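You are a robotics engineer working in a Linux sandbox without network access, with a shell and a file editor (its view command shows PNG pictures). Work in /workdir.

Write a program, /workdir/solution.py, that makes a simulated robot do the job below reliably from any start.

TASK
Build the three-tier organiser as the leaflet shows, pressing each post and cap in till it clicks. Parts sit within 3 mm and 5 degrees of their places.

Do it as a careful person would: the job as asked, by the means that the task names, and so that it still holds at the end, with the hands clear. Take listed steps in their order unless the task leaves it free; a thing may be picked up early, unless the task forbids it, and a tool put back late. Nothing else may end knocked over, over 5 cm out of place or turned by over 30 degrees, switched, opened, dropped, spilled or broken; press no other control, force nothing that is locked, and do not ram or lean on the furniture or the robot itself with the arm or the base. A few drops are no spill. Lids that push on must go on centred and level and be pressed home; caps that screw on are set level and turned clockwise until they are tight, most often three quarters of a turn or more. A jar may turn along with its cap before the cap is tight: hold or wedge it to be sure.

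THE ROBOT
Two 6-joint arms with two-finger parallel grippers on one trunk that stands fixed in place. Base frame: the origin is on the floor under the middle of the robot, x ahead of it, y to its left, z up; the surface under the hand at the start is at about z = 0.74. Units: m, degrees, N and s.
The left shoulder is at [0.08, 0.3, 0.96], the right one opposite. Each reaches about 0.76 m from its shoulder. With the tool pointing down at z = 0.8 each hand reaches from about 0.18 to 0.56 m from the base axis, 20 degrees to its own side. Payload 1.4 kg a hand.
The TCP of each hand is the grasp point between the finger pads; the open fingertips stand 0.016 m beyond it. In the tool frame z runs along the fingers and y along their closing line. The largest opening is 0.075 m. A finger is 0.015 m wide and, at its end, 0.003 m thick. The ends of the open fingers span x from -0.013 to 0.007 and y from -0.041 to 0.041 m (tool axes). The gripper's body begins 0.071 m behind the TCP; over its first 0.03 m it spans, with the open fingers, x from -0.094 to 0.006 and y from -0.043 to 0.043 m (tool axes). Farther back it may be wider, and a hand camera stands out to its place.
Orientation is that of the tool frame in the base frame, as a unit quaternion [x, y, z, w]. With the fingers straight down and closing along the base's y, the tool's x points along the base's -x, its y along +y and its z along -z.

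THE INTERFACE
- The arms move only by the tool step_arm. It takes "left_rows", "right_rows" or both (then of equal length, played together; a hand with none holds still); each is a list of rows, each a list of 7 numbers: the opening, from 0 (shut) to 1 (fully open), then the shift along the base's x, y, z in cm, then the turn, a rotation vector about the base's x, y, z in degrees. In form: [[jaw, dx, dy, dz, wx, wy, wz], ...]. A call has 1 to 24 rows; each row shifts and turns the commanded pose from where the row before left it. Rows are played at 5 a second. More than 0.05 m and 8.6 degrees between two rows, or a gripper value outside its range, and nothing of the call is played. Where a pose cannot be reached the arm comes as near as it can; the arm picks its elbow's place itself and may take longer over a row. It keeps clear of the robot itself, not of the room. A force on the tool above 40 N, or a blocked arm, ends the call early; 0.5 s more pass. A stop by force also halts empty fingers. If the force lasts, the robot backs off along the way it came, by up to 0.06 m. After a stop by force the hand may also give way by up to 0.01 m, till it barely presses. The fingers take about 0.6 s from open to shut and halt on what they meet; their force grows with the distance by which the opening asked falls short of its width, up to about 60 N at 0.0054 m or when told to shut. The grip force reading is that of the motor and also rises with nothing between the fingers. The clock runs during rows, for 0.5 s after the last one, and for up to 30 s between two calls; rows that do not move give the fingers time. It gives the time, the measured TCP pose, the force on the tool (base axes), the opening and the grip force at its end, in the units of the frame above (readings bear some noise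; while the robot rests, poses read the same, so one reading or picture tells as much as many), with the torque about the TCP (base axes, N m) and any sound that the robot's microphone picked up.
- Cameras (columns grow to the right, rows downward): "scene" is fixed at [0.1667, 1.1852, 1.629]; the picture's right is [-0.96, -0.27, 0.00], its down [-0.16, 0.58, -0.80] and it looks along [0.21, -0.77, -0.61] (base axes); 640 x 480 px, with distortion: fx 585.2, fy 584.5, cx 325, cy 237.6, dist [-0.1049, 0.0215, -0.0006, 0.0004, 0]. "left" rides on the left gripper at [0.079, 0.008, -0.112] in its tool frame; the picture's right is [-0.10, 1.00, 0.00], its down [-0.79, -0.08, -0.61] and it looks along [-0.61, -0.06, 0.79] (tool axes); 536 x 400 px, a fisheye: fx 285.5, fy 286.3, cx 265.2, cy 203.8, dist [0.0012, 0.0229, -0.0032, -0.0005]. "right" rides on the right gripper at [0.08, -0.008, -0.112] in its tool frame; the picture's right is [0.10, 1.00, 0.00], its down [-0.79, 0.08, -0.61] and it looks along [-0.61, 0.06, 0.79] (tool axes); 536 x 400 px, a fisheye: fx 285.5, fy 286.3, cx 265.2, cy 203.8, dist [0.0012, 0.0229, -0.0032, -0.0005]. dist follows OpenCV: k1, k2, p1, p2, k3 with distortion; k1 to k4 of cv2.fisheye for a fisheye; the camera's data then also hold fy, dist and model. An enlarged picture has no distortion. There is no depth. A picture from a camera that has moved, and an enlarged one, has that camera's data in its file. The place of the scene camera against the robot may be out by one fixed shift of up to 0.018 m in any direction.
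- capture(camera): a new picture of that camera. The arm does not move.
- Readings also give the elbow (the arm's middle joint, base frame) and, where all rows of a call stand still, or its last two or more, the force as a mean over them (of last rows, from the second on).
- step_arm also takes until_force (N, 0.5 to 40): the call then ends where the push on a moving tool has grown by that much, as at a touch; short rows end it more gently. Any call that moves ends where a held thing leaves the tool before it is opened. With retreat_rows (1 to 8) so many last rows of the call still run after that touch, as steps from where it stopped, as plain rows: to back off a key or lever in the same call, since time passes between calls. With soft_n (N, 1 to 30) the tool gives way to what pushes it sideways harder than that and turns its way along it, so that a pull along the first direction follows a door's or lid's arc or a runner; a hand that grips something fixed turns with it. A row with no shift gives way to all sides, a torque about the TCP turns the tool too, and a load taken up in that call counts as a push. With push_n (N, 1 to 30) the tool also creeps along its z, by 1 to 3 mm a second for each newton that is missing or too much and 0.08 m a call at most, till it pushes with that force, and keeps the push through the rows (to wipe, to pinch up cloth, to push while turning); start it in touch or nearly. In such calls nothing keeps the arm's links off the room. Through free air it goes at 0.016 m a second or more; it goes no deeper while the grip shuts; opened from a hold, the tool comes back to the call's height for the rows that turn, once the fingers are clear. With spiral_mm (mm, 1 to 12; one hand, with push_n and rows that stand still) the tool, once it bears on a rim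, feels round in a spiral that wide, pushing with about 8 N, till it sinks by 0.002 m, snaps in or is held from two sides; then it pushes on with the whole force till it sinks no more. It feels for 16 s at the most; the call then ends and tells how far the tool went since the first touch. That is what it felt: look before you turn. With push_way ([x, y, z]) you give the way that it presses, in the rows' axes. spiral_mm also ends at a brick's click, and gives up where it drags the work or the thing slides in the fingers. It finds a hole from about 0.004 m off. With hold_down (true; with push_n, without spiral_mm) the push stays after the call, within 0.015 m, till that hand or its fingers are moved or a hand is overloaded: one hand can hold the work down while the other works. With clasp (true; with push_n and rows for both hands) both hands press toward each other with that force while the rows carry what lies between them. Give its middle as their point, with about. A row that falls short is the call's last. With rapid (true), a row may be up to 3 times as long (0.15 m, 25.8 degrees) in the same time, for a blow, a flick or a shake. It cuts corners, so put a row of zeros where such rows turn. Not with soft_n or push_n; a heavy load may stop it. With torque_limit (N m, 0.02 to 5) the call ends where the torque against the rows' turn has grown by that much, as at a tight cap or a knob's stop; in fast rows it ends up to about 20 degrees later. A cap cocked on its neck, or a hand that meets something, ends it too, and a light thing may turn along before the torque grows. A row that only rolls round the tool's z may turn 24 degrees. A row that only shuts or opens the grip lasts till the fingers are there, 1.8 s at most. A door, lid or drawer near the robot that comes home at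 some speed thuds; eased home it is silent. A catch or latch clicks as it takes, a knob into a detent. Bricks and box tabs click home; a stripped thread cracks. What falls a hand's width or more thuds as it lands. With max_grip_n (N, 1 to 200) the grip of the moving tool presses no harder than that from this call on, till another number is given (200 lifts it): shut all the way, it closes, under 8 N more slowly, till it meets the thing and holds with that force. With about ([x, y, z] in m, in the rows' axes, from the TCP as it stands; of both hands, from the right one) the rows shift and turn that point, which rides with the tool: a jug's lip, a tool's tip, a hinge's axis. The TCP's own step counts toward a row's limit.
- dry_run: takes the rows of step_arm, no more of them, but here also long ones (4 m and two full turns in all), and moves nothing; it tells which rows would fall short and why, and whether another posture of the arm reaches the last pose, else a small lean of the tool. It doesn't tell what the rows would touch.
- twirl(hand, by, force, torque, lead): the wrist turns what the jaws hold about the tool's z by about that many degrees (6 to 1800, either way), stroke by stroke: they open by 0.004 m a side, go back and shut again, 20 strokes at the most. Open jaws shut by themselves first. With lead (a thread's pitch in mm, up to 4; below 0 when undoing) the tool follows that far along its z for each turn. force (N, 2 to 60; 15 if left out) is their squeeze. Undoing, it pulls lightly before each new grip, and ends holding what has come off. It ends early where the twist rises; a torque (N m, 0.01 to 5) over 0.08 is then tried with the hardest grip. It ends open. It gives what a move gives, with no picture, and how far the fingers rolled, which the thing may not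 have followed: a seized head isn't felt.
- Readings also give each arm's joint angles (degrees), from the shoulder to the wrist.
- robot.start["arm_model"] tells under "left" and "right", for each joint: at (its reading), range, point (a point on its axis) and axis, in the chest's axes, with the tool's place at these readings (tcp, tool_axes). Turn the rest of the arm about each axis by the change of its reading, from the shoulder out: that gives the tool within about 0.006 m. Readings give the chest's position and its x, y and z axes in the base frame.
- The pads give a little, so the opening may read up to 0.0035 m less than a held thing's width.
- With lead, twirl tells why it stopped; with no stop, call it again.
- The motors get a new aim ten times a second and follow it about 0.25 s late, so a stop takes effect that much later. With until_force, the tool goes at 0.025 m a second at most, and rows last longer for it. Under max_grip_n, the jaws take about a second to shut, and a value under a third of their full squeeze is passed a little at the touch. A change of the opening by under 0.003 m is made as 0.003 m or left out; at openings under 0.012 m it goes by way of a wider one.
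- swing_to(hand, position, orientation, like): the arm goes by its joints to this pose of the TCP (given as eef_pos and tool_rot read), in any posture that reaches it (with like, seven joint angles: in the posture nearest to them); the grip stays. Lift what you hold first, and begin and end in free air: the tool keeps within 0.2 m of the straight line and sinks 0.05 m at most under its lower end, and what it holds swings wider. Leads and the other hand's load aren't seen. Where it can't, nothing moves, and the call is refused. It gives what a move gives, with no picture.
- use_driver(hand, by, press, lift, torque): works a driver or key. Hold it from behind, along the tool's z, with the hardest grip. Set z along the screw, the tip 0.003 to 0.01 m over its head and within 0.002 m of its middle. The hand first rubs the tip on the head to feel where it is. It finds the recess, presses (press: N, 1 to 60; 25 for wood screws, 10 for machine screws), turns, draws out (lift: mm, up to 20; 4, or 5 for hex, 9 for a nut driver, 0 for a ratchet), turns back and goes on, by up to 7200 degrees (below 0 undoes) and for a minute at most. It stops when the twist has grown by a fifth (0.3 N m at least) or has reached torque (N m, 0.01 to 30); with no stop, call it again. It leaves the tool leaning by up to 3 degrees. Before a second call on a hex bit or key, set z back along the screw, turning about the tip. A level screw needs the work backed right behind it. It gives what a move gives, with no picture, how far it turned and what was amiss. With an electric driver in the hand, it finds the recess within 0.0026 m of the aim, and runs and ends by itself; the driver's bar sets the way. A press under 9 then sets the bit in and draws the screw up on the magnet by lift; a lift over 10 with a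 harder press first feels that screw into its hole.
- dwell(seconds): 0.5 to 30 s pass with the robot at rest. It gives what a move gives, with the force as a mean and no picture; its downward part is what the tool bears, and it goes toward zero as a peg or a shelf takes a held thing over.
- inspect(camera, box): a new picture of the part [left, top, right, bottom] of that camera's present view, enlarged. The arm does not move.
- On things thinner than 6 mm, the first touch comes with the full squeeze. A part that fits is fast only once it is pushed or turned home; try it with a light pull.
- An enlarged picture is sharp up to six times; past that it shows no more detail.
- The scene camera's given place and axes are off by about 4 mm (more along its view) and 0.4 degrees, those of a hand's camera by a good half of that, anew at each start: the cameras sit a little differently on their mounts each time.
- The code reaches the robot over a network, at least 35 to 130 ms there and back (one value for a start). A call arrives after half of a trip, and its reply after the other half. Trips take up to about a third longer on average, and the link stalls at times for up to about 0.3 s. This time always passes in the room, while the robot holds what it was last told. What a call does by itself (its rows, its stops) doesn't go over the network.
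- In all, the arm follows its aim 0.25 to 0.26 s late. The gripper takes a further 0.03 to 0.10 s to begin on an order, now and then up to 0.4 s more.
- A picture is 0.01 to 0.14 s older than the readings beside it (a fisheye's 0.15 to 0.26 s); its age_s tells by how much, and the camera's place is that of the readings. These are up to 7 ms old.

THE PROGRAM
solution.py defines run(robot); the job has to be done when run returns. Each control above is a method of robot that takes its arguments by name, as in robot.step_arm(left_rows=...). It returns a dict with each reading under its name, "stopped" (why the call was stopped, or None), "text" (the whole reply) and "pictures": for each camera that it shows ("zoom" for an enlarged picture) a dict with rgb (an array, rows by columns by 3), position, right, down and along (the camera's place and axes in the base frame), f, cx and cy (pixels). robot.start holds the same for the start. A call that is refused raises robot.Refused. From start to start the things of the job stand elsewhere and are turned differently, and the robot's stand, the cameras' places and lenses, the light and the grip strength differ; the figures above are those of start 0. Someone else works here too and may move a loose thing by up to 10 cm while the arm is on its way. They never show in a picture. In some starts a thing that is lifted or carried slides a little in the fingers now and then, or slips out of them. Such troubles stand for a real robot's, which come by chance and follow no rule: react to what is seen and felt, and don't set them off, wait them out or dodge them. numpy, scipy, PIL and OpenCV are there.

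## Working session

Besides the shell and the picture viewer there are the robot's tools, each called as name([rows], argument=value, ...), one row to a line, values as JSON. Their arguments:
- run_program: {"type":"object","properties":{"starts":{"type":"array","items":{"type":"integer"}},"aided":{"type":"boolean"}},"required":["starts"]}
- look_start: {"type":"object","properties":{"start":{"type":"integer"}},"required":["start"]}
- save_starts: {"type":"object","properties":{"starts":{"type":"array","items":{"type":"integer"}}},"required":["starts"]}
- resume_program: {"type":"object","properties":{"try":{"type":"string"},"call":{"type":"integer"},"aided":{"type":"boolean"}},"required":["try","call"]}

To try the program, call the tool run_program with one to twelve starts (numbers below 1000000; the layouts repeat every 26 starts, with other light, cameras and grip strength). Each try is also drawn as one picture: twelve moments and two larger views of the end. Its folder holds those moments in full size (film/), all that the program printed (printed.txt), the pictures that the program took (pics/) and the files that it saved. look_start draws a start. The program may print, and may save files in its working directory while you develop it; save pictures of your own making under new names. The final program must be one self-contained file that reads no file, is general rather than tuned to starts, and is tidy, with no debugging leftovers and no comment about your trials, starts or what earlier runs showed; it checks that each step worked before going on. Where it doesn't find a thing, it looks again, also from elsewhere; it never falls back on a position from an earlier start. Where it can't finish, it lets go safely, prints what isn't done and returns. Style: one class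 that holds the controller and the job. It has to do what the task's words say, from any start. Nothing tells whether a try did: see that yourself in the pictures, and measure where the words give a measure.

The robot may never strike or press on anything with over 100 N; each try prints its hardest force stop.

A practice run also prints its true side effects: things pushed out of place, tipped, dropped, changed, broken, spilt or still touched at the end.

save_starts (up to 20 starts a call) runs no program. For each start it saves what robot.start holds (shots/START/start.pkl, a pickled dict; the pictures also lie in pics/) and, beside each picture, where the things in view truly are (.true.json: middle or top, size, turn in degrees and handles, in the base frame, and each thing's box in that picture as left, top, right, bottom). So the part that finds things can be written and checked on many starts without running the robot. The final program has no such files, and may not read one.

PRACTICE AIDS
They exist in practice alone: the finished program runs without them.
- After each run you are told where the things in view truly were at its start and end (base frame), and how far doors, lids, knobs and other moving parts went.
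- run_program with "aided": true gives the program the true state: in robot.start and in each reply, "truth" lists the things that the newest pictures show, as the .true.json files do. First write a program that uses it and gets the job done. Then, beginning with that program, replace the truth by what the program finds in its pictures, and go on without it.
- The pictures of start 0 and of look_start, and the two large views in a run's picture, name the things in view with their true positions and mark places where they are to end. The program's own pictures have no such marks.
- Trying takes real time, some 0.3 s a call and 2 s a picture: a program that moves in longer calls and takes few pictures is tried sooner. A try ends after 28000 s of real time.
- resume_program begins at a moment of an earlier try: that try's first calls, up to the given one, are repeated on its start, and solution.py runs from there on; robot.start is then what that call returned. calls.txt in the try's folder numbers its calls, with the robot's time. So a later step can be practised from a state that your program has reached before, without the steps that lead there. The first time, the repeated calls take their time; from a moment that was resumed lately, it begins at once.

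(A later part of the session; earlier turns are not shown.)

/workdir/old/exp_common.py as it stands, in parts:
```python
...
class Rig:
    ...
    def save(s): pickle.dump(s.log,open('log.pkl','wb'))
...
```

```bash
cd /workdir && cat src/e_world.py src/ee_grasps.py
```

```text
# ---------------------------------------------------------------- things on the table

NAMES = {"cream": "cream tray", "green": "green tray", "blue": "blue tray", "long": "long post",
         "short": "short post", "cap": "cap"}
LENGTH = {"cap": CAP_LENGTH, **POST_LENGTH}
FOOTPRINT = {"holder": (0.28, 0.056), "cap": (0.023, 0.023), "long": (0.106, 0.019), "short": (0.081, 0.019),
             **{kind: (0.187, 0.12) for kind in TRAYS}}
ATTITUDES = ("inverted", "nosed", "lying", "propped", "upright")
CAP_RESTS = {"nosed": (-30.0, 0.0141), "lying": (0.0, KNOB_RADIUS), "propped": (28.4, 0.0107)}
POST_RESTS = {"short": (1.4, 0.0102), "long": (1.0, 0.0102)}


class Thing:
    """A rigid thing and its place in the base frame."""

    def __init__(self, kind, pose):
        self.kind, self.pose, self.shape = kind, pose, SHAPES[kind]
        self.sighting, self.doubtful, self.rescues_left = None, False, 3

    @property
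    def middle(self):
        return apply(self.pose, LENGTH.get(self.kind, TRAY_HEIGHT) / 2 * Z)

    @property
    def attitude(self):
        up = self.pose[2, 2]
        return ATTITUDES[np.searchsorted([-0.8, -0.25, 0.25, 0.8], up)]

    @property
    def heading(self):
        return yaw_of(self.pose if self.attitude in ("upright", "inverted") else self.pose @ frame(spin(Y, -90)))

    def come_to_rest(self):
        """Takes the pose that the part falls into when it is let go over the table."""
        self.pose = resting_pose(self.kind, self.attitude, *self.middle[:2], self.heading)

    def other_poses(self):
        """Poses of a post or cap that could be mistaken for its present one."""
        if self.kind == "cap":
            return [cap.pose for cap in likenesses("cap", *self.middle[:2], self.heading)]
        return [self.pose @ frame(spin(Y, 180), LENGTH[self.kind] * Z)]


def resting_pose(kind, attitude, x, y, yaw, floor=TABLE):
    """A part at rest with its middle over (x, y). A lying one points its top towards yaw, and so does
    a cap that is propped on its peg or nosed over onto the chamfer of its knob."""
    if kind in TRAYS:
        return tray_on_table(kind, x, y, yaw)
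    if kind == "holder" or attitude == "upright":
        return frame(spin(Z, yaw), (x, y, floor))
    if attitude == "inverted":
        return frame(spin(Z, yaw) @ spin(Y, 180), (x, y, floor + LENGTH[kind]))
    slope, height = CAP_RESTS[attitude] if kind == "cap" else POST_RESTS[kind]
    rotation = spin(Z, yaw) @ spin(Y, 90 - slope)
    return frame(rotation, np.array([x, y, floor + height]) - rotation @ Z * LENGTH[kind] / 2)


def likenesses(kind, x, y, yaw):
    """The resting parts that a cap-like or post-like patch may turn out to be."""
    if kind == "cap":
        options = [("cap", "upright", 0), ("cap", "inverted", 0)]
        options += [("cap", attitude, yaw + heading) for attitude in CAP_RESTS for heading in range(0, 360, 45)]
    else:
        options = [(post, "lying", yaw + flip) for post in POST_LENGTH for flip in (0, 180)]
    return [Thing(name, resting_pose(name, attitude, x, y, heading)) for name, attitude, heading in options]


def site_gap(site, points):
    """How far points are, seen from above, from a tray at the building site."""
    local = np.abs(apply(inverse(site), points)[:, :2]) - SOCKETS[0, :2] - KNOB_RADIUS
    return np.linalg.norm(np.maximum(local, 0), axis=1)


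def resting_prior(pose, shift, yaw, height=0.002, tilt=0.7):
    """Information about a resting thing's pose: freer across the table than up from it."""
    axes = np.kron(np.eye(2), pose[:3, :3])
    return axes.T @ spread([shift, shift, height], [tilt, tilt, yaw]) @ axes


def held_prior(pose, shift, degrees):
    """Information about a held thing's pose, for standard deviations along and about the tool's axes."""
    rotation = pose[:3, :3]
    axes = np.block([[rotation, np.cross(np.eye(3), pose[:3, 3]) @ rotation], [np.zeros((3, 3)), rotation]])
    return axes.T @ spread(shift, degrees) @ axes


def silhouette(view, shape, pose, grow=0.0):
    """The pixels that a shape covers, for its pose in the camera's frame."""
    mask = np.zeros((view.height, view.width), np.uint8)
    angles = np.linspace(0, 2 * math.pi, 16, endpoint=False)
    ring = np.column_stack([np.cos(angles), np.sin(angles), 0 * angles])
    hulls = [np.vstack([[x, y, z0 - grow] + (r0 + grow) * ring, [x, y, z1 + grow] + (r1 + grow) * ring])
             for x, y, z0, r0, z1, r1 in shape.flanks]
    for box in shape.boxes:
        axes = [np.linspace(a - grow, b + grow, 2 + int((b - a) / 0.03)) for a, b in zip(box[:3], box[3:])]
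        hulls.append(np.stack(np.meshgrid(*axes), -1).reshape(-1, 3))
    for hull in hulls:
        points = apply(pose, hull)
        points = points[points[:, 2] > 0.01]
        if len(points) > 2:
            pixels = np.clip(view.project(points), -3000, 3000)
            cv2.fillConvexPoly(mask, cv2.convexHull(np.round(pixels * 8).astype(np.int32)), 1, shift=3)
    return mask > 0


def colour_maps(view, table):
    """How much each pixel looks like each kind of thing (0 to 1), judged against the table's pixels."""
    tone = cv2.GaussianBlur(np.log(view.rgb + 8.0), (0, 0), 0.8)
    tone -= np.median(tone[table], axis=0)
    green, blue, light = tone[..., 1] - tone[..., 0], tone[..., 2] - tone[..., 1], tone[..., 1]

    def ramp(value, low, high):
        return np.clip((value - low) / (high - low), 0, 1)

    pale = ramp(green, 0.34, 0.26) * ramp(light, -0.4, -0.2)
    maps = {"green": ramp(green, 0.22, 0.36) * ramp(blue, 0.2, 0.1),
            "blue": ramp(green, 0.22, 0.36) * ramp(blue, 0.18, 0.3),
            "holder": ramp(blue, -0.04, -0.12) * ramp(green, 0.09, 0.05) * ramp(light, -0.2, 0.1),
            "white": ramp(blue, 0.1, 0.16) * ramp(green, 0.04, 0.09) * pale,
            "cream": ramp(green / 0.1 + light / 0.45, 0.7, 1.4) * ramp(blue, -0.17, -0.1) * pale}
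    maps["bare"] = ramp(np.abs(green), 0.07, 0.04) * ramp(np.abs(blue), 0.1, 0.06) * (1 - maps["cream"])
    return maps


class Chart:
    """A map of the table seen from above; rows run along x."""

    CELL = 0.003
    CORNER = np.array([0.12, -0.84])
    SIZE = (290, 540)

    @classmethod
    def points(cls, height):
        x, y = np.meshgrid(*(c + cls.CELL * np.arange(n) for c, n in zip(cls.CORNER, cls.SIZE)), indexing="ij")
        return np.stack([x, y, np.full(cls.SIZE, height)], -1)

    @classmethod
    def cells(cls, points):
        index = np.round((points[..., :2] - cls.CORNER) / cls.CELL).astype(int)
        return np.clip(index[..., 0], 0, cls.SIZE[0] - 1), np.clip(index[..., 1], 0, cls.SIZE[1] - 1)

    def __init__(self, view, camera, height):
        points = apply(inverse(camera), self.points(height).reshape(-1, 3))
        pixels = view.project(points)
        steep = np.linalg.norm(points, axis=1) < 2.6 * (camera[2, 3] - height)
        self.seen = (view.shows(pixels, 4) & (points[:, 2] > 0.02) & steep).reshape(self.SIZE)
        self.pixels = pixels.reshape(*self.SIZE, 2).astype(np.float32)

    def draw(self, image):
        return cv2.remap(np.float32(image), self.pixels, None, cv2.INTER_LINEAR) * self.seen

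    def matches(self, layer, kind, least, most, spacing):
        """Places (score, x, y, yaw) where the layer holds a patch of the thing's footprint and little around it."""
        length, width = FOOTPRINT[kind]
        rim = 0.009 if kind in LENGTH else 0.021
        half = int((math.hypot(length, width) / 2 + rim) / self.CELL) + 2
        x, y = np.mgrid[-half:half + 1, -half:half + 1] * self.CELL
        signed = np.float32(2 * layer - self.seen)
        best, heading = np.full(self.SIZE, -1.0, np.float32), np.zeros(self.SIZE)
        for yaw in (0,) if kind == "cap" else range(0, 180, 10 if kind in TRAYS else 6):
            c, s = math.cos(math.radians(yaw)), math.sin(math.radians(yaw))
            out = (np.hypot(x, y) - width / 2 if kind == "cap" else
                   np.maximum(np.abs(c * x + s * y) - length / 2, np.abs(c * y - s * x) - width / 2))
            inside, around = out < 0, (out > 0.005) & (out < 0.005 + rim)
            score = cv2.filter2D(signed, -1, np.float32(inside / inside.sum() - around / around.sum()) / 2,
                                 borderType=cv2.BORDER_CONSTANT)
            heading[score > best] = yaw
            best = np.maximum(best, score)
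        found = []
        while len(found) < most and best.max() > least:
            i, j = np.unravel_index(best.argmax(), self.SIZE)
            found.append((float(best[i, j]), *(self.CORNER + self.CELL * np.array([i, j])), heading[i, j]))
            cv2.circle(best, (int(j), int(i)), int(spacing / self.CELL), -1.0, -1)
        return found


TRAY_CHANGES = np.stack(np.meshgrid(*[np.linspace(-0.016, 0.016, 21)] * 2, np.linspace(-0.004, 0.004, 5), 0, 0,
                                    np.radians(np.linspace(-3, 3, 9))), -1).reshape(-1, 6)


def fit_tray(view, kind, start, prior, reach, others=(), shape=None):
    """Fits a tray. Its parallel edges and rows of holes can trap a fit, so other beginnings are tried too."""
    tint = None if shape else TINTS[kind]
    shape = shape or SHAPES[kind]

    def refitted(best, poses, reach):
        fits = [Fit(view, shape, pose, prior, reach, tint, others, start) for pose in poses]
        return max([best] + fits, key=lambda fit: fit.score + 0.02 * (fit is best))

    best = Fit(view, shape, start, prior, reach, tint, others)
    for _ in range(2 if reach > 0.005 else 0):
        if best.score < 0.6:
            best = refitted(best, [best.pose @ frame(None, (i * GRID, j * GRID, 0))
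                                   for i in (-1, 0, 1) for j in (-1, 0, 1) if i or j], 0.005)
    if best.score < 0.7:
        best = refitted(best, view.placings(shape, start, TRAY_CHANGES, others, 4), 0.003)
    return best


# ---------------------------------------------------------------- ways to take a part

class Grasp:
    """A pose of the tool in a part's frame; only a firm grasp is good enough to build with.
    The tool may stand off to one side, so that the closing fingers draw the part that far towards it."""

    def __init__(self, pose, width, opening, cost, firm=True, draw=0.0):
        self.pose, self.draw = pose @ frame(None, draw * Y), draw
        self.width, self.opening, self.cost, self.firm = width, opening, cost, firm


class Move:
    """One hand takes a part by a grasp and sets it down; pick and place are the tool's poses."""

    def __init__(self, hand, part, grasp, pick, place, cost, building=False):
        self.hand, self.part, self.grasp, self.pick, self.place = hand, part, grasp, pick, place
        self.cost, self.building = cost, building


def leaning(lean, point, way, bite):
    """The tool over a point, leaning in the x-z plane, with its fingertips that far past the point along a way."""
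    rotation = spin(Y, 180 + lean)
    tips = np.array([[0.007, 0, FINGERTIP], [-0.005, 0, FINGERTIP]]) @ rotation.T
    depth = ((tips @ way).max() - bite) / (rotation[:, 2] @ way)
    return frame(rotation, np.asarray(point) - depth * rotation[:, 2])


FIRM_PRESS = 27.0
POST_BITES = ((0.011, 0.034, 0.0), (0.007, 0.034, 0.3), (0.007, 0.027, 0.8), (0.005, 0.027, 1.5),
              (0.003, 0.027, 3.0), (0.004, 0.023, 4.0))


def post_grasps(kind):
    """With a positive lean the post's top points to the camera's side, where its collar is clear of the fingers.
    Further grasps take a post askew by its end, to fetch it from the edge of the arm's reach, or by a peg,
    to draw it away from something that it lies against."""
    below_collar = POST_LENGTH[kind] - TOP_PEG - COLLAR
    grasps = []
    for lean in (35, 42, 48, 54, 60, 68, 78, 90, 105, 120, 130, -52, -60, -68, -78, -90, -105, -120, -128):
        across = -np.sign(lean) * X
        heights = [below_collar - 0.016 if 0 < lean < 80 else PEG + 0.022]
        heights += [PEG + 0.009, below_collar - 0.009] if abs(lean) in (90, 68, 105) else []
        for height, (bite, opening, extra) in itertools.product(heights, POST_BITES):
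            cost = extra + min(((abs(lean) - 52) / 15) ** 2, 1.3) + (lean < 0) + 0.5 * (height != heights[0])
            grasps.append(Grasp(leaning(lean, height * Z, across, bite), 2 * BODY_RADIUS, opening, cost,
                                bite > 0.006 and abs(lean) < 70 and height == heights[0]))
    for lean, swing in itertools.product((38, 45, -135, -142), (0, -14, 14, -28, 28)):
        end = frame(spin(X, swing), (below_collar - 0.006 if lean > 0 else PEG + 0.007) * Z)
        grasps.append(Grasp(end @ leaning(lean, 0 * Z, -np.sign(lean) * X, 0.006), 0.022 + abs(swing) / 4000, 0.038,
                            3.0 + abs(swing) / 7, False))
    for lean, draw in itertools.product((90, 105, 120, -60, -75, -90), (-0.004, 0.004)):
        peg = (0.005 if lean > 0 else POST_LENGTH[kind] - 0.004) * Z
        grasps.append(Grasp(leaning(lean, peg, -np.sign(lean) * X, 0.004), 2 * PEG_RADIUS, 0.021, 4.0, False, draw))
    return grasps


def cap_grasps():
    grasps = []
    middle = (CAP_PEG + 0.006) * Z
    for lean in (0, 12, 24, 34, 42, 50, 58, 90, 132, 137, 150, 180, -12, -24, -34, -44, -54, -90, -145, -150):
        steep = abs(abs(lean) - 90) > 42
        way = -Z * np.sign(90 - abs(lean)) if steep else -np.sign(lean) * X
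        pose = leaning(lean, middle, way, 0.005 if abs(lean) < 48 else 0.007)
        grasps += [Grasp(pose, 2 * KNOB_RADIUS, opening, (lean / 40) ** 2 / 2 + extra, abs(lean) < 60)
                   for opening, extra in ((0.038, 0.0), (0.029, 1.5))]
    return grasps


def tray_grasps():
    """Grasps of a wall, one finger inside the tray; and of a socket from outside, to fetch a tray from afar."""
    grasps = []
    for yaw, wall, spots in ((0, WALLS[1] * Y, (0, 0.02, 0.04, 0.058)), (90, WALLS[0] * X, (0, 0.012, 0.025))):
        for spot in {*spots, *(-s for s in spots)}:
            for flip in (0, 180):
                for lean in (0, 12, 24, 34, 42, 50, -12, -24):
                    floor = FLOOR + (0.006 if abs(lean) < 30 else 0.009)
                    pose = leaning(lean, [spot, 0, WALL_HEIGHT - 0.006], -Z, WALL_HEIGHT - 0.006 - floor)
                    cost = (lean / 35) ** 2 + abs(spot) * 15 + (0.4 if yaw else 0.0)
                    grasps.append(Grasp(frame(spin(Z, yaw + flip), wall) @ pose, WALL, 0.022, cost))
    for socket, inward in zip(SOCKETS[:2], (-135, -45)):
        for swing, lean in itertools.product((0, -12, 12), (-41, -46, -51)):
            pose = frame(spin(Z, inward + swing), socket) @ leaning(lean, 0.017 * Z, X, 0.005 if swing else 0.0065)
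            grasps.append(Grasp(pose, 2 * KNOB_RADIUS, 0.036, 2.5 + abs(swing) / 15, False))
    return grasps


GRASPS = {"cap": cap_grasps(), **{kind: post_grasps(kind) for kind in POST_LENGTH},
          **dict.fromkeys(TRAYS, tray_grasps())}


def symmetries(kind):
    """The turns about its axis that leave a part as it was."""
    angles = np.radians([0, 180] if kind in TRAYS else np.arange(0, 360, 9))
    return frames(spins(Z, angles), np.zeros(3))


def outlooks(kind, tools, middle):
    """For tool poses that hold a part on its seat, those from which the camera sees the seat past the part."""
    closing = tools[:, :3, 1]
    inward = unit(((middle - tools[:, :3, 3]) * closing).sum(1)[:, None] * closing * [1, 1, 0])
    return frames(tools[:, :3, :3], tools[:, :3, 3] + 0.039 * Z + (0.07 * inward if kind in TRAYS else 0.0))


def strain(q):
    """How awkward postures are; those at the joints' limits are ruled out."""
    room = joint_room(q)
    cost = (np.maximum(12 - room, 0) / 8) ** 2 + ((q[:, 4] - 90) / 70) ** 2 + (q[:, 5] / 200) ** 2
    return np.where(room > 1, cost + (np.maximum(60 - q[:, 2], 0) / 35) ** 2, np.inf)


def pressing_cost(hand, q):
    """How far the commands that press a part home from some postures would lead out of the arm's range,
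    and how much of the push would fall on the softest joint of the wrist."""
    pressed = q + wind_up(hand, q, -FIRM_PRESS * Z)
    poses = arm_chain(hand, pressed)[0]
    gaps = [CHEST.gap(poses[:, :3, :3] @ ball[:3] + poses[:, :3, 3]) - ball[3] for ball in BULGES]
    lean = (180 - q[:, 1:4].sum(1)) / 60
    return np.maximum(-joint_room(pressed), 0) + (np.minimum(np.min(gaps, 0), 0) / 0.008) ** 2 + lean ** 4
```

```bash
cd /workdir && python3 - <<'E'
from PIL import Image, ImageDraw
fs=['03_146s','04_237s','05_378s','06_553s','07_758s','08_939s']
ims=[Image.open(f'runs/037_start4025/film/{f}.png') for f in fs]
print(ims[0].size)
W,H=ims[0].size
box=(int(W*.25),int(H*.25),int(W*.95),int(H*.68))
cs=[i.crop(box).resize((int((box[2]-box[0])*1.6),int((box[3]-box[1])*1.6)),Image.LANCZOS) for i in ims]
w,h=cs[0].size
out=Image.new('RGB',(2*w,3*h))
for k,c in enumerate(cs):
    ImageDraw.Draw(c).text((4,4),fs[k],fill='yellow'); out.paste(c,((k%2)*w,(k//2)*h))
out.save('x/v_4025.png')
E
cat devtail.py | head -120; cat x/full.py; cat st.sh
```

```text
(640, 400)


# ================= development harness (not part of the final program)
import pickle, os, time, traceback, json
np.set_printoptions(precision=2, suppress=True, linewidth=170)
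KIND={'small cream tray':'cream','small green tray':'green','small blue tray':'blue','long post':'long','short post':'short','post cap':'cap','post holder':'holder'}
def note(*a):
    with open('notes.txt','a') as f: print(*a,file=f)
def strip(r):
    r=dict(r); r['pictures']={k:{a:b for a,b in p.items() if a!='rgb'} for k,p in r.get('pictures',{}).items()}; return r
class Recorder:
    def __init__(self, robot, n=0):
        self.robot, self.start, self.Refused, self.n = robot, robot.start, robot.Refused, n
        self.file=open('log.pkl','wb'); self.truth=robot.start.get('truth'); self.wait=0
        self.put('start',{},robot.start)
    def put(self,name,kw,r):
        s=strip(r)
        for k,p in r.get('pictures',{}).items(): s['pictures'][k]['png']=cv2.imencode('.png',np.ascontiguousarray(p['rgb']),[cv2.IMWRITE_PNG_COMPRESSION,1])[1]
        pickle.dump((self.n,name,kw,s),self.file); self.file.flush()
    def __getattr__(self,name):
        def call(**kw):
            t=time.time(); r=getattr(self.robot,name)(**kw); self.n+=1; self.wait+=time.time()-t
            if r.get('truth'): self.truth=r['truth']
            self.put(name,kw,r); return r
        return call
def checkpoint(o,label):
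    if not isinstance(o.robot,Recorder): return
    d={k:v for k,v in o.__dict__.items() if k!='robot'}; d['reading']=strip(d['reading'])
    d['lens']={h:lean(v) for h,v in d['lens'].items()}
    class P(pickle.Pickler):
        def reducer_override(s,obj):
            if type(obj).__name__ in ('Thing','Shape','View','Calibration','Move','Grasp','Friction'): return (dict,({'__cls':type(obj).__name__},),None,None,iter(obj.__dict__.items()))
            return NotImplemented
    with open(f'ck_{o.robot.n:04d}.pkl','wb') as f: P(f).dump(d)
    note(f'[ck {o.robot.n} t={o.reading["clock"]:.0f}]',label)
def lean(v):
    w=View.__new__(View); w.__dict__={k:x for k,x in v.__dict__.items() if k not in('rgb','tone','usable')}; return w
def revive(x,memo):
    if id(x) in memo: return memo[id(x)]
    if isinstance(x,dict):
        if '__cls' in x:
            c=globals()[x['__cls']]; o=memo[id(x)]=c.__new__(c); o.__dict__={k:revive(v,memo) for k,v in x.items() if k!='__cls'}; return o
        return {k:revive(v,memo) for k,v in x.items()}
    if isinstance(x,(list,tuple)): return type(x)(revive(v,memo) for v in x)
    return x
def restore(o,path):
    raw=pickle.load(open(path,'rb')); o.__dict__.update(dict(slack=0.0,setbacks=[],clicks_owed={})); o.__dict__.update(revive(raw,{}))
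    for v in o.lens.values(): v.usable=np.ones((v.height,v.width),np.uint8)
    for t in o.things+[t for t in o.held.values() if t]:
        [t.__dict__.setdefault(k,v) for k,v in Thing(t.kind,None).__dict__.items()]
        if t is not o.base: t.shape=SHAPES[t.kind]
    for h in HANDS:
        if o.held[h]: o.grip[h]=min(GRASPS[o.held[h].kind],key=lambda g:np.abs(g.pose-o.grip[h].pose).max()+abs(g.opening-o.grip[h].opening))
def begin(robot):
    """Organiser, restored from /workdir/resume.txt when this is a resumed try."""
    if robot.start['clock']>0:
        path=open('/workdir/resume.txt').read().strip(); o=Organiser.__new__(Organiser)
        o.robot=Recorder(robot,int(path[-8:-4])); restore(o,path); o.reading.update({k:v for k,v in robot.start.items() if k!='pictures'}); return o,True
    return Organiser(Recorder(robot)),False
def layout_truth():
    s=int(os.getcwd().split('start')[-1].split('_')[0])%26; out={}
    for c in ('scene','left','right'):
        for t in json.load(open(f'/workdir/shots/{s}/pics/000_{c}.true.json'))['things']: out[(t['name'],tuple(t['centre']))]=t
    return list(out.values())
def compare(o,truth):
    left=list(o.things); line=[]
    for t in truth:
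        k=KIND.get(t['name'])
        if not k: continue
        c=np.array(t['centre']); m=min([x for x in left if x.kind==k],key=lambda x:np.linalg.norm(x.middle[:2]-c[:2]),default=None)
        if m is None or np.linalg.norm(m.middle[:2]-c[:2])>0.03: line.append(f'MISSING {k}{c}'); continue
        left.remove(m); e=np.linalg.norm(m.middle[:2]-c[:2])*1000
        ax=spin(Z,t['yaw'])@spin(Y,t['tilt'])
        a=angle_between(ax[:,2],m.pose[:3,2]) if k in LENGTH else abs(wrap(yaw_of(m.pose)-t['yaw'],180))
        line.append(f'{k[0:2]}{e:.0f}'+(f'/ANGLE{a:.0f}' if a>5 else ''))
    print(' '.join(line),'| extra:',[(x.kind,x.attitude,x.middle[:2].round(2).tolist()) for x in left if x.kind!='holder'])
def status(o,hand,label=''):
    T,pl,ax=arm_chain(hand,o.read_joints(hand)); F=np.array(o.reading[hand+'_force']); M=np.array(o.reading[hand+'_moment'])
    tau=(np.cross(ax[0],T[0,:3,3]-pl[0])@F)+ax[0]@M
    extra=[l for l in o.reading['text'].split('\n') if not l.startswith(('left','right','chest','clock'))]
    note(label,'p',(o.tool(hand)[:3,3]*1000).round(1),'F',F,*extra)
def remark(o):
    extra=[l for l in o.reading['text'].split('\n') if not l.startswith(('left_','right_','left joints','right joints','chest','clock','stops so far')) and l.strip() and 'heard: snap'!=l.strip()]
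    if extra: note('REMARK',getattr(o.robot,'n',0),*extra)
def show(o,m):
    if not m: return 'none'
    g=m.grasp; up=inverse(g.pose)[:3,2]
    return f'{"BUILD" if m.building else "shift"} {m.part.kind} {m.hand} cost {m.cost:.1f} beta {np.degrees(np.arctan2(up[0],-up[2])):.0f} pick {o.calibration.solve(m.hand,m.pick[None])[0].round()} place {o.calibration.solve(m.hand,m.place[None])[0].round()}'
def audit(o,hand,part):
    """estimated against true place of the held part, relative to the cream tray (aided runs)"""
    T=o.robot.__dict__.get('truth')
    if not T: return
    T=T['things'] if isinstance(T,dict) else T
    est=apply(o.tool(hand)@part.pose,(LENGTH.get(part.kind,0.03)/2)*Z)-apply(o.base.pose,0.011*Z)
    c=[t for t in T if KIND.get(t['name'])=='cream']; p=[t for t in T if KIND.get(t['name'])==part.kind]
    if not c or not p: return
    rel=[(np.array(t['centre'])-c[0]['centre'],t) for t in p]; r,t=min(rel,key=lambda x:np.linalg.norm(x[0]-est))
    note('audit true-est',((r-est)*1000).round(1),'tilt',t['tilt'])
def run(robot):
    o,_=begin(robot); t=time.time()
    try: o.run()
    except BaseException: note(traceback.format_exc()); raise
    finally: print('real',round(o.robot.wait),round(time.time()-t),'troubles',open('notes.txt').read().count('TROUBLE'),'missed',open('notes.txt').read().count('MISSED'))
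#!/bin/bash
# st.sh RUN : troubles per start
for d in /workdir/runs/$(printf %03d $1)_start*; do echo "${d##*start}: $(grep -E '^(TROUBLE|MISSED|REMARK [a-z]|gone|Traceback)' $d/notes.txt | cut -c1-90 | sed 's/TROUBLE //' | sort | uniq -c | tr -s ' ' | tr '\n' ';') searches $(grep -c ^search $d/notes.txt) moves $(grep -c ^move $d/notes.txt)"; done
```

View /workdir/x/v_4025.png

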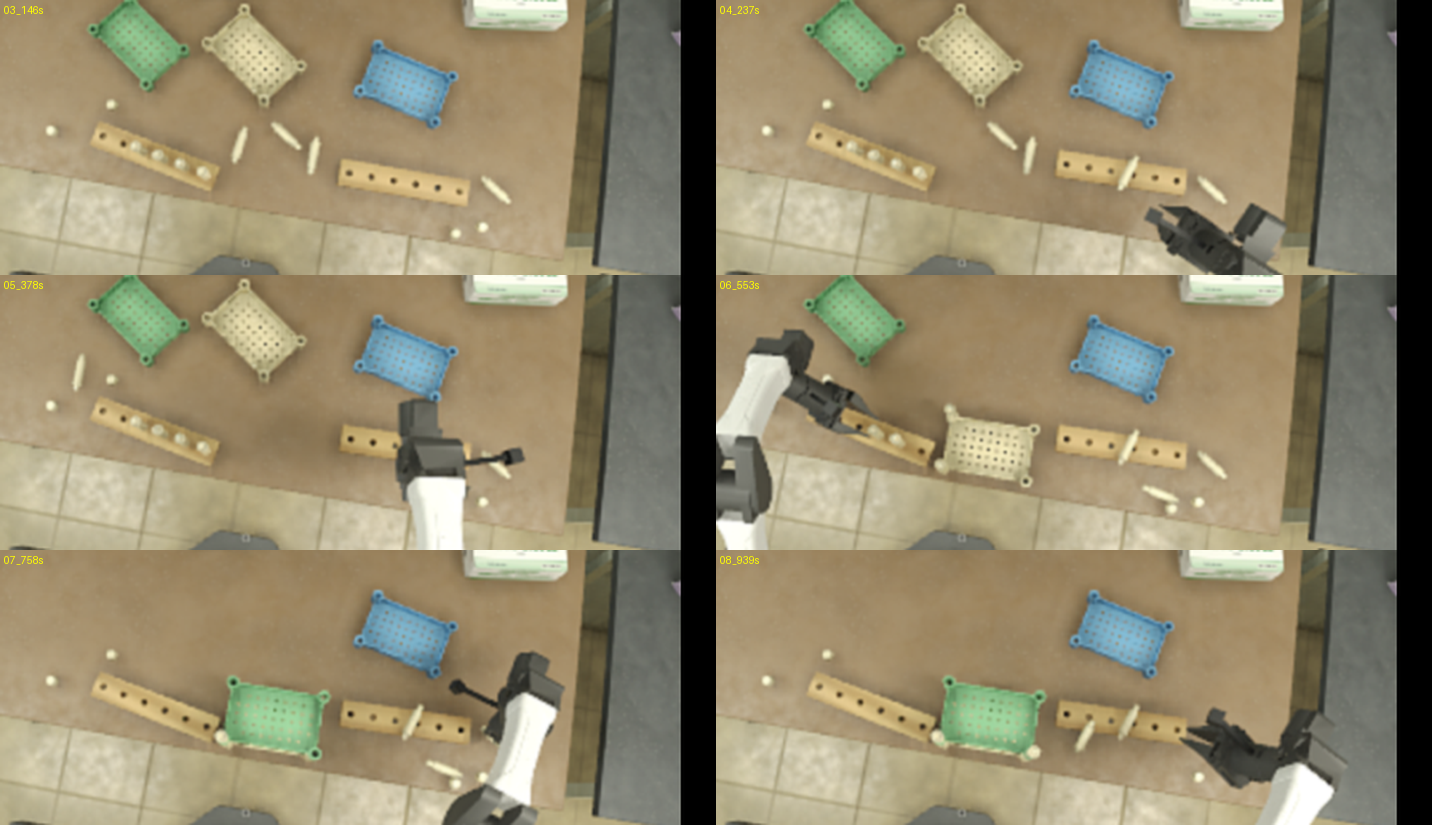

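```bash
cd /workdir && cat src/f_control.py; cat dev.py; cat sim.py
```

```text
# ---------------------------------------------------------------- the controller and the job

TIER = {kind: TRAY_HEIGHT + length - PEG - TOP_PEG for kind, length in POST_LENGTH.items()}
SEAT_HEIGHT = {"long": TRAY_HEIGHT - PEG, "green": TIER["long"], "short": TIER["long"] + TRAY_HEIGHT - PEG,
               "blue": TIER["long"] + TIER["short"], "cap": TIER["long"] + TIER["short"] + TRAY_HEIGHT - CAP_PEG}
RESOLUTION = np.array([0.03, 0.04, 0.04, 0.08, 0.08, 0.15])
PRESSES = (9.0, 13.0, 17.0, 21.0, 25.0, 29.0, 33.0)
HOVER, SITE_MARGIN, TRAY_RANGE = 0.05, 0.055, 0.63
PARKED = np.array([-45.0, 0.0, 100.0, 78.0, 90.0, -60.0])
OUTLOOKS = np.array([[0, 0, 100, 55, 90, 0], [10, 35, 50, 65, 90, -75], [25, 30, 55, 65, 90, 60],
                     [45, 10, 90, 60, 90, 10], [50, 10, 90, 80, 80, 70], [0, -5, 108, 74, 90, 20],
                     [-25, 25, 70, 60, 90, 40], [-30, 5, 100, 65, 90, -20], PARKED], float)
ARCHES = ((0, 0), (5, 0), (10, 0), (16, 0), (16, 10), (24, 0), (28, 18), (35, 5), (0, -14), (10, -20))
SPOTS = np.array([(x, y, TABLE) for x in np.arange(0.2, 0.84, 0.03) for y in np.arange(-0.72, 0.721, 0.03)])
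SLIDES = [(0 * X, 0)] + [(0.006 * way, 0) for way in (X, -X, Z, -Z)] + [(0 * X, degrees) for degrees in (-12, 12)]
AIMS = ((0, 0), (-0.001, 0), (0.002, 0), (-0.002, 0), (0, 0.002), (0, -0.002))
TIPPED = frame(None, CAP_LENGTH * Z) @ frame(spin(Y, 12), -0.0005 * X) @ frame(None, -CAP_LENGTH * Z)
RAISED = frame(spin(Y, -15))
PATIENCE = 18


class Friction:
    """The leads (degrees) at which an arm's joints begin to move: a middle that drifts with the posture,
    and half a band to either side. A small Kalman filter for each joint keeps track of both."""

    NOISE = np.array([0.09, 0.22, 0.28, 0.25, 0.16, 0.16])

    def __init__(self):
        self.state = np.column_stack([np.zeros(6), DEAD_BAND])
        self.covariance = np.array([np.diag([0.4 ** 2, (0.25 * band) ** 2]) for band in DEAD_BAND])

    def lead(self, way):
        return self.state[:, 0] + way * self.state[:, 1]

    def learn(self, way, moved, lag):
        travel = min(np.abs(moved) @ JOINT_LEVERS, 0.2)
        self.covariance += self.NOISE[:, None, None] ** 2 * np.diag([0.04 + 5 * travel, 0.005 + 0.3 * travel])
        way = np.where((way == 0) & (np.abs(moved) > 0.12), np.sign(moved), way)
        slid = moved * way > 0.05
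        surprise = lag + way * ~slid * self.NOISE / 2 - self.lead(way)
        for j in np.nonzero(slid | (surprise * way > 0))[0]:
            slope = np.array([1.0, way[j]])
            shared = self.covariance[j] @ slope
            gain = shared / (slope @ shared + self.NOISE[j] ** 2)
            self.state[j] += gain * surprise[j]
            self.covariance[j] -= np.outer(gain, shared)
        self.state[:, 1] = np.clip(self.state[:, 1], 0.4 * DEAD_BAND, 2 * DEAD_BAND)


class Trouble(Exception):
    """A step did not work; weight is how much patience that uses up."""

    weight = 1


class Lost(Trouble):
    """A whole round of looking has not found a part."""

    weight = 4


class Organiser:
    """Drives both arms and builds the organiser."""

    def __init__(self, robot):
        self.robot = robot
        self.reading = dict(robot.start)
        self.command = {hand: self.read_pose(hand) for hand in HANDS}
        self.opening = {hand: self.reading[hand + "_opening"] for hand in HANDS}
        self.friction = {hand: Friction() for hand in HANDS}
        self.play = {hand: np.zeros(6) for hand in HANDS}
        self.lens = {hand: View(self.picture(hand)) for hand in HANDS}
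        self.calibration = Calibration({hand: inverse(self.command[hand]) @ self.lens[hand].pose for hand in HANDS})
        self.sightings = {hand: 0 for hand in HANDS}
        self.things, self.held = [], {hand: None for hand in HANDS}
        self.base, self.crown, self.site, self.built = None, SHAPES["cream"], None, []
        self.white, self.bare = np.zeros(Chart.SIZE), np.zeros(Chart.SIZE)
        self.clutter = np.ones(Chart.SIZE)
        self.ground, self.last_seen, self.setbacks = [], [], []
        self.grip = {hand: None for hand in HANDS}
        self.clicks, self.clicks_owed, self.slack = 0, {}, 0.0
        self.random = np.random.default_rng(0)

    # ------------------------------------------------------------ readings

    def read_pose(self, hand):
        return frame(Rotation.from_quat(self.reading[hand + "_tool_rot"]).as_matrix(),
                     self.reading[hand + "_eef_pos"])

    def read_joints(self, hand):
        """The motors' angles, refined by the more finely given tool position."""
        q = np.delete(self.reading[hand + "_joint angles"], 2)
        place, slope = arm_slope(hand, q)
        return q + slope[:3].T @ np.linalg.solve(slope[:3] @ slope[:3].T + 0.005 ** 2 * np.eye(3),
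                                                 self.reading[hand + "_eef_pos"] - place)

    def joints(self, hand):
        """The links' angles, which trail the motors' by the gears' play."""
        return self.read_joints(hand) - self.play[hand]

    def lag(self, hand):
        """How far each joint's command is ahead of its motor."""
        return arm_solve(hand, self.command[hand])[0] - self.read_joints(hand)

    def tool(self, hand):
        return self.calibration.tools(hand, self.joints(hand))[0]

    def camera(self, hand):
        return self.calibration.camera(hand, self.joints(hand))

    # ------------------------------------------------------------ motion

    def call(self, control, **arguments):
        try:
            return getattr(self.robot, control)(**arguments)
        except self.robot.Refused as refusal:
            raise Trouble(f"{control} was refused: {refusal}") from refusal

    def move(self, hand, control, /, **arguments):
        before = self.read_joints(hand)
        self.reading.update(self.call(control, **arguments))
        self.clicks += self.reading["text"].count("snap") + self.reading["text"].count("click")
        self.play[hand] = np.clip(self.play[hand] + self.read_joints(hand) - before, -PLAY, PLAY)
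        remark(self)

    def relax(self, hand):
        """Commands the pose that the arm has, so that the command is known again."""
        self.command[hand] = self.read_pose(hand)
        with contextlib.suppress(Trouble):
            self.move(hand, "swing_to", hand=hand, position=self.reading[hand + "_eef_pos"],
                      orientation=self.reading[hand + "_tool_rot"], like=self.reading[hand + "_joint angles"])

    def send(self, hand, rows):
        """Plays rows; where the arm cannot follow them, it is left at rest."""
        for first in range(0, len(rows), 24):
            self.move(hand, "step_arm", **{hand + "_rows": rows[first:first + 24]})
            hindrance = self.reading["stopped"] or "out of reach" in self.reading["text"] and "out of reach"
            if hindrance:
                self.move(hand, "step_arm", **{hand + "_rows": [[rows[0][0], 0, 0, 0, 0, 0, 0]] * 2})
                self.relax(hand)
                if np.any(np.array(rows)[:, 1:]):
                    raise Trouble(f"the {hand} arm was held up ({hindrance})")

    def drive(self, hand, path, rest=0):
        """Commands a list of joint vectors, one row each."""
        jaw = float(np.clip(self.opening[hand] / FULL_OPENING, 0, 1))
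        rows, here = [], self.command[hand]
        for pose in arm_chain(hand, np.clip(path, LOW - [0, 0, 10, 0, 0, 0], HIGH))[0]:
            distance, angle = apart(here, pose)
            count = int(max(distance / 0.048, angle / 8.4)) + 1
            step = np.r_[(pose[:3, 3] - here[:3, 3]) * 100, np.degrees(turn_of(pose[:3, :3] @ here[:3, :3].T))]
            rows += [[jaw, *(step / count).tolist()]] * count
            here = pose
        self.command[hand] = here
        self.send(hand, rows + [[jaw, 0, 0, 0, 0, 0, 0]] * rest)

    def follow(self, hand, path, touching=False, rest=0):
        """Takes the links through joint vectors, with each command leading by the joint's friction."""
        friction, motors = self.friction[hand], self.read_joints(hand)
        here, way, commands = self.joints(hand), np.zeros(6), []
        for q in np.reshape(path, (-1, 6)):
            moving = np.abs(q - here) > RESOLUTION
            here, way = np.where(moving, q, here), np.where(moving, np.sign(q - here), way)
            commands.append(here + friction.lead(way) + np.where(way == 0, self.play[hand], way * PLAY))
        self.drive(hand, commands, rest)
        if not touching:
            friction.learn(way, self.read_joints(hand) - motors, self.lag(hand))

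    def line(self, hand, goal, step):
        """Joint vectors that take the tool straight to a goal."""
        start = self.tool(hand)
        distance, angle = apart(start, goal)
        count = int(max(distance / step, angle / 4.0)) + 1
        path = self.calibration.solve(hand, np.array([blend(start, goal, (i + 1) / count) for i in range(count)]))
        if joint_room(path).min() < -6:
            raise Trouble(f"the {hand} arm cannot follow that line")
        return path

    def glide(self, hand, goal, step=0.008, touching=False):
        self.follow(hand, self.line(hand, goal, step), touching, rest=1)

    def nudge(self, hand, goal, point, touching=False):
        """A small step that brings a point riding with the tool to its goal. Each joint that moves adds
        some error, so joints stay still where the others can do their work."""
        q = self.joints(hand)
        _, slope = arm_slope(hand, q, point)
        weighted = slope / np.array([0.0006, 0.0006, 0.0016, 0.012, 0.012, 0.02])[:, None]
        wanted = weighted @ (self.line(hand, goal, 1.0)[-1] - q)
        scatter = (weighted ** 2).sum(0) * (0.6 * Friction.NOISE) ** 2
        options = []
        for moving in itertools.product((False, True), repeat=6):
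            columns = weighted * moving
            step = np.linalg.solve(columns.T @ columns + 0.05 * np.eye(6), columns.T @ wanted)
            options.append((((columns @ step - wanted) ** 2).sum() + scatter @ moving + 1e3 * (not any(moving)), step))
        self.follow(hand, q + min(options, key=lambda option: option[0])[1], touching, rest=1)

    def creep(self, hand, goal, step, point=(0.0, 0.0, 0.0)):
        """Moves the tool up or down to a goal, correcting it after every step."""
        height = (apply(self.tool(hand), point) - apply(goal, point))[2]
        for left in np.linspace(height, 0, int(abs(height) / step) + 2)[1:]:
            self.nudge(hand, shifted(goal, left * Z), point)

    def settle(self, hand, goal, point=(0.0, 0.0, 0.0), across=0.001, along=0.002, tries=7):
        """Corrects the tool until a point that rides with it is at its goal; returns how far it is off."""
        for attempt in range(tries + 1):
            tool = self.tool(hand)
            miss = apply(tool, point) - apply(goal, point)
            near = np.linalg.norm(miss[:2]) < across * (1 + 0.1 * attempt) and abs(miss[2]) < along
            if attempt == tries or near and apart(tool, goal)[1] < 1.5:
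                return miss
            if np.linalg.norm(miss) > 0.01:
                self.glide(hand, goal)
            else:
                self.nudge(hand, goal, point)

    def lean_on(self, hand, anchor, force, point):
        """Makes a point of the tool, which rests on something at some joint angles, press with a force."""
        start, goal = arm_solve(hand, self.command[hand])[0], anchor + wind_up(hand, anchor, force, point)[0]
        count = int(np.abs(goal - start) @ JOINT_LEVERS / 0.015) + 1
        self.drive(hand, np.linspace(start, goal, count + 1)[1:], rest=1)

    def ease(self, hand, point):
        """Takes the push off the tool."""
        for force in (2.0, 0.0):
            self.lean_on(hand, self.read_joints(hand), -force * Z, point)

    def set_opening(self, hand, opening):
        self.opening[hand] = opening
        self.send(hand, [[opening / FULL_OPENING, 0, 0, 0, 0, 0, 0]] * 3)
        return self.reading[hand + "_opening"]
import glob,pickle,json,time,sys,os
_src=''.join(open(_f).read() for _f in sorted(glob.glob('/workdir/'+os.environ.get('SRC','src')+'/*.py')))+open('/workdir/devtail.py').read()
_name='/workdir/_all'+os.path.basename(os.environ.get('SRC',''))+'.py';open(_name,'w').write(_src);exec(compile(_src,_name,'exec'))
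from mont import mont
def draw(v,items,scale=1,img=None):
    im=cv2.resize(v.rgb.astype(np.uint8),None,fx=scale,fy=scale,interpolation=cv2.INTER_CUBIC) if img is None else img
    for it in items:
        _,px,n,s,w=v.outline(it[0],it[1],it[3] if len(it)>3 else ())
        for p in px: cv2.circle(im,tuple(np.round(((p+0.5)*scale-0.5)*16).astype(int)),10,it[2] if len(it)>2 else (255,0,0),-1,cv2.LINE_AA,4)
    return im
def true_pose(t):
    k=KIND[t['name']]
    R=spin(Z,t['yaw'])@spin(Y,t['tilt'])
    off={'cream':0.011,'green':0.015,'blue':0.015,'long':0.053,'short':0.0405,'cap':0.0135,'holder':0.0105}[k]
    return k,frame(R,np.array(t['centre'])-R@Z*off)
def loadpic(f):
    j=json.load(open(f[:-4]+'.json')); j['rgb']=cv2.imread(f)[:,:,::-1]; return View(j)
def rundir(r):
    a,_,b=str(r).partition(':'); return glob.glob(f'/workdir/runs/{int(a):03d}_start{b or "*"}')[0]
def loadlog(r):
    out={}
    with open(rundir(r)+'/log.pkl','rb') as f:
        while True:
            try: n,name,kw,s=pickle.load(f)
            except EOFError: return out
            out[n]=(name,kw,s)
def decoded(s):
    s=dict(s); s['pictures']={k:{**p,'rgb':cv2.imdecode(p['png'],1)} for k,p in s['pictures'].items()}; return s
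class Ended(BaseException): pass
class Replay:
    """Gives back the logged replies, as long as the same calls are made."""
    class Refused(Exception): pass
    def __init__(self,r,n=None):
        self.log=loadlog(r); self.n=min(self.log) if n is None else n; self.start=decoded(self.log[self.n][2])
    def __getattr__(self,name):
        def call(**kw):
            self.n+=1
            if self.n not in self.log or self.log[self.n][0]!=name: raise Ended(self.n,name)
            return decoded(self.log[self.n][2])
        return call
def note(*a): pass
def replay(r,n=None):
    if n is None: return Organiser(Replay(r))
    o=Organiser.__new__(Organiser); o.robot=Replay(r,n); restore(o,rundir(r)+f'/ck_{n:04d}.pkl'); return o
def at(r,n,log=None,ck=None):
    """Organiser from the last checkpoint (or ck), with the readings of call n; returns it and that call's picture."""
    log=log or loadlog(r)
    cks=sorted(glob.glob(rundir(r)+'/ck_*.pkl')); early=[c for c in cks if int(c[-8:-4])<n]
    o=Organiser.__new__(Organiser); restore(o,ck or (early[-1] if early else cks[0])); o.robot=None
    for i in sorted(log):
        if i<=n: o.reading.update({k:v for k,v in log[i][2].items() if k!='pictures'})
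    p=decoded(log[n][2])['pictures']
    return o,(View(list(p.values())[0]) if p else None)
class Pictures:
    """Serves the logged pictures of one posture; zooms that were not taken are made from the wide picture."""
    class Refused(Exception): pass
    def __init__(self,log): self.log=log; self.start=decoded(log[min(log)][2]); self.n=0; self.zooms=0; self.made=0
    def capture(self,camera): return decoded(self.log[self.n][2])
    def inspect(self,camera,box):
        self.zooms+=1; n=self.n+1; best=(1e9,None); box=np.array(box)
        while n in self.log and self.log[n][0]=='inspect':
            b=np.array(self.log[n][1]['box']); d=np.abs((b[:2]+b[2:]-box[:2]-box[2:])/2).max()
            if d<best[0]: best=(d,n)
            n+=1
        if best[0]<14: return decoded(self.log[best[1]][2])
        self.made+=1
        p=decoded(self.log[self.n][2])['pictures'][camera]; v=View(p)
        r=v.rays([box[[0,1]],box[[2,1]],box[[2,3]],box[[0,3]]]); xy=r[:,:2]/np.maximum(r[:,2:],0.2); lo,hi=xy.min(0),xy.max(0); f=536/(hi-lo).max(); c=268-f*(lo+hi)/2
        yy,xx=np.mgrid[:536,:536]; px=v.project(np.column_stack([(xx.ravel()-c[0])/f,(yy.ravel()-c[1])/f,np.ones(536*536)])).reshape(536,536,2)
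        q={k:p[k] for k in('position','right','down','along')}; q.update(f=f,cx=c[0],cy=c[1],rgb=cv2.remap(p['rgb'],np.float32(px),None,cv2.INTER_CUBIC))
        return {'pictures':{'zoom':q}}
def resurvey(r,most=18,each=None):
    log=loadlog(r); o=Organiser(Pictures(log)); k=0; done=set()
    for n,(name,kw,s) in log.items():
        if name=='step_arm':
            hand='left' if 'left_rows' in kw else 'right'; before=o.read_joints(hand)
            o.reading.update({a:b for a,b in s.items() if a!='pictures'}); o.play[hand]=np.clip(o.play[hand]+o.read_joints(hand)-before,-PLAY,PLAY)
            if hand not in done: done.add(hand); o.robot.n=n; o.find_fingers(hand)
        if name=='capture':
            o.robot.n=n; o.look(kw['camera']); k+=1
            if each: each(o,kw['camera'],n)
            if k>=most: break
    o.base=o.thing('cream'); return o
import os
os.environ['OMP_NUM_THREADS']=os.environ['OPENBLAS_NUM_THREADS']='1'
from top import *
import dev
from multiprocessing import Pool
cv2.setNumThreads(1); dev.PATIENCE=6
class Sim(Organiser):
    def joints(self,hand): return self.q[hand]
    def follow(self,hand,path,touching=False,rest=0): self.q[hand]=np.reshape(path,(-1,6))[-1]
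    def set_opening(self,hand,opening): self.opening[hand]=opening
    def search(self,looks): self.last_seen=[]
    def forget(self,part): self.line_.append('forget')
    def go(self,hand,pose): self.q[hand]=self.calibration.solve(hand,pose[None])[0]
    def pick(self,move):
        hand,part,grasp=move.hand,move.part,move.grasp
        self.line_.append(f'{part.kind[:2].upper() if move.building else part.kind[:2]}{move.cost:.0f}'); self.moves.append(move)
        self.park(OTHER[hand]); self.set_opening(hand,grasp.opening); self.approach(hand,shifted(move.pick,max(HOVER, apply(part.pose, LENGTH.get(part.kind, 0.0) * Z)[2] - move.pick[2, 3] + 0.022)*Z)); self.line(hand,move.pick,0.01)
        self.things.remove(part); self.held[hand],self.grip[hand]=part,grasp; part.pose=inverse(grasp.pose); self.opening[hand]=0.0
    def aim(self,hand,seat,entry,offset): self.approach(hand,outlooks(self.held[hand].kind,self.over_seat(hand,seat,0.0)[None],self.base.pose[:3,3])[0]); self.line(hand,self.over_seat(hand,seat,entry+0.01),0.01); self.go(hand,self.over_seat(hand,seat,0))
    def lower_in(self,*a): return True
    def press_home(self,*a): return True
    def ease(self,*a): pass
    def withdraw(self,hand): self.follow(hand,self.rise(hand,self.joints(hand),HOVER))
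    def lay_down(self,move):
        hand,part,target=move.hand,move.part,move.place@inverse(move.grasp.pose)
        self.approach(hand,shifted(move.place,0.04*Z)); self.go(hand,move.place); self.release(hand); part.pose,part.setbacks=target,[]; part.come_to_rest(); self.things.append(part); self.withdraw(hand)
def world(n,seed=0):
    o=Sim.__new__(Sim); o.__dict__.update(Organiser(Replay('23:28')).__dict__) if False else None
    restore(o,f'/workdir/x/worlds/ck_{n:04d}.pkl'); o.robot=None; o.q={h:PARKED.copy() for h in HANDS}; o.line_=[]; o.moves=[]
    for t in o.things:
        for k,v in Thing(t.kind,None).__dict__.items(): t.__dict__.setdefault(k,v)
    o.base=o.thing('cream'); o.slack=0.0; o.random=np.random.default_rng(seed); rng=np.random.default_rng(seed*100+n)
    if seed:
        pool=pickle.load(open('/workdir/x/pool.pkl','rb'))
        o.things=[t for t in o.things if t.kind not in('short','cap')]
        for kind in ('short',)*4+('cap',)*4:
            while True:
                x,y=pool[kind][rng.integers(len(pool[kind]))]+rng.normal(0,0.015,2)+[o.all('holder')[0].middle[0]-0.38,0]
                t=Thing(kind,resting_pose(kind,'lying' if kind=='short' else 'inverted' if rng.random()<0.06 else 'upright',x,y,rng.uniform(0,360)))
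                if min(np.linalg.norm((t.middle-arm_base(h))[:2]) for h in HANDS)<0.66 and x>0.24 and o.spacing(kind,t.pose,(),0.02)>0.007: o.add(t); break
    return o
def one(a):
    n,seed=a; t=time.time(); o=world(n,seed); tr=[]
    dev.note=lambda *a: tr.append(str(a[1])) if a[0]=='TROUBLE' else None
    try: o.build(); res='ok'
    except Trouble as e: res=f'FAIL {e}'; cv2.imwrite(f'/workdir/pics/f_{n}_{seed}.png',topview(o,ret=True)[:,:,::-1])
    return f'{n}/{seed} {res} {time.time()-t:.0f}s n={len(o.moves)} {" ".join(o.line_)} {sorted(set(tr)) if tr else ""}'
if __name__=='__main__':
    have=[int(f[-8:-4]) for f in sorted(glob.glob('x/worlds/ck_*.pkl'))]
    jobs=[]
    for a in sys.argv[1:]:
        n,_,s=a.partition('/'); jobs+=[(k,int(s or 0)) for k in (have if n=='all' else [int(n)])]
    with Pool(2) as P:
        for l in P.imap(one,jobs): print(l,flush=True)
```

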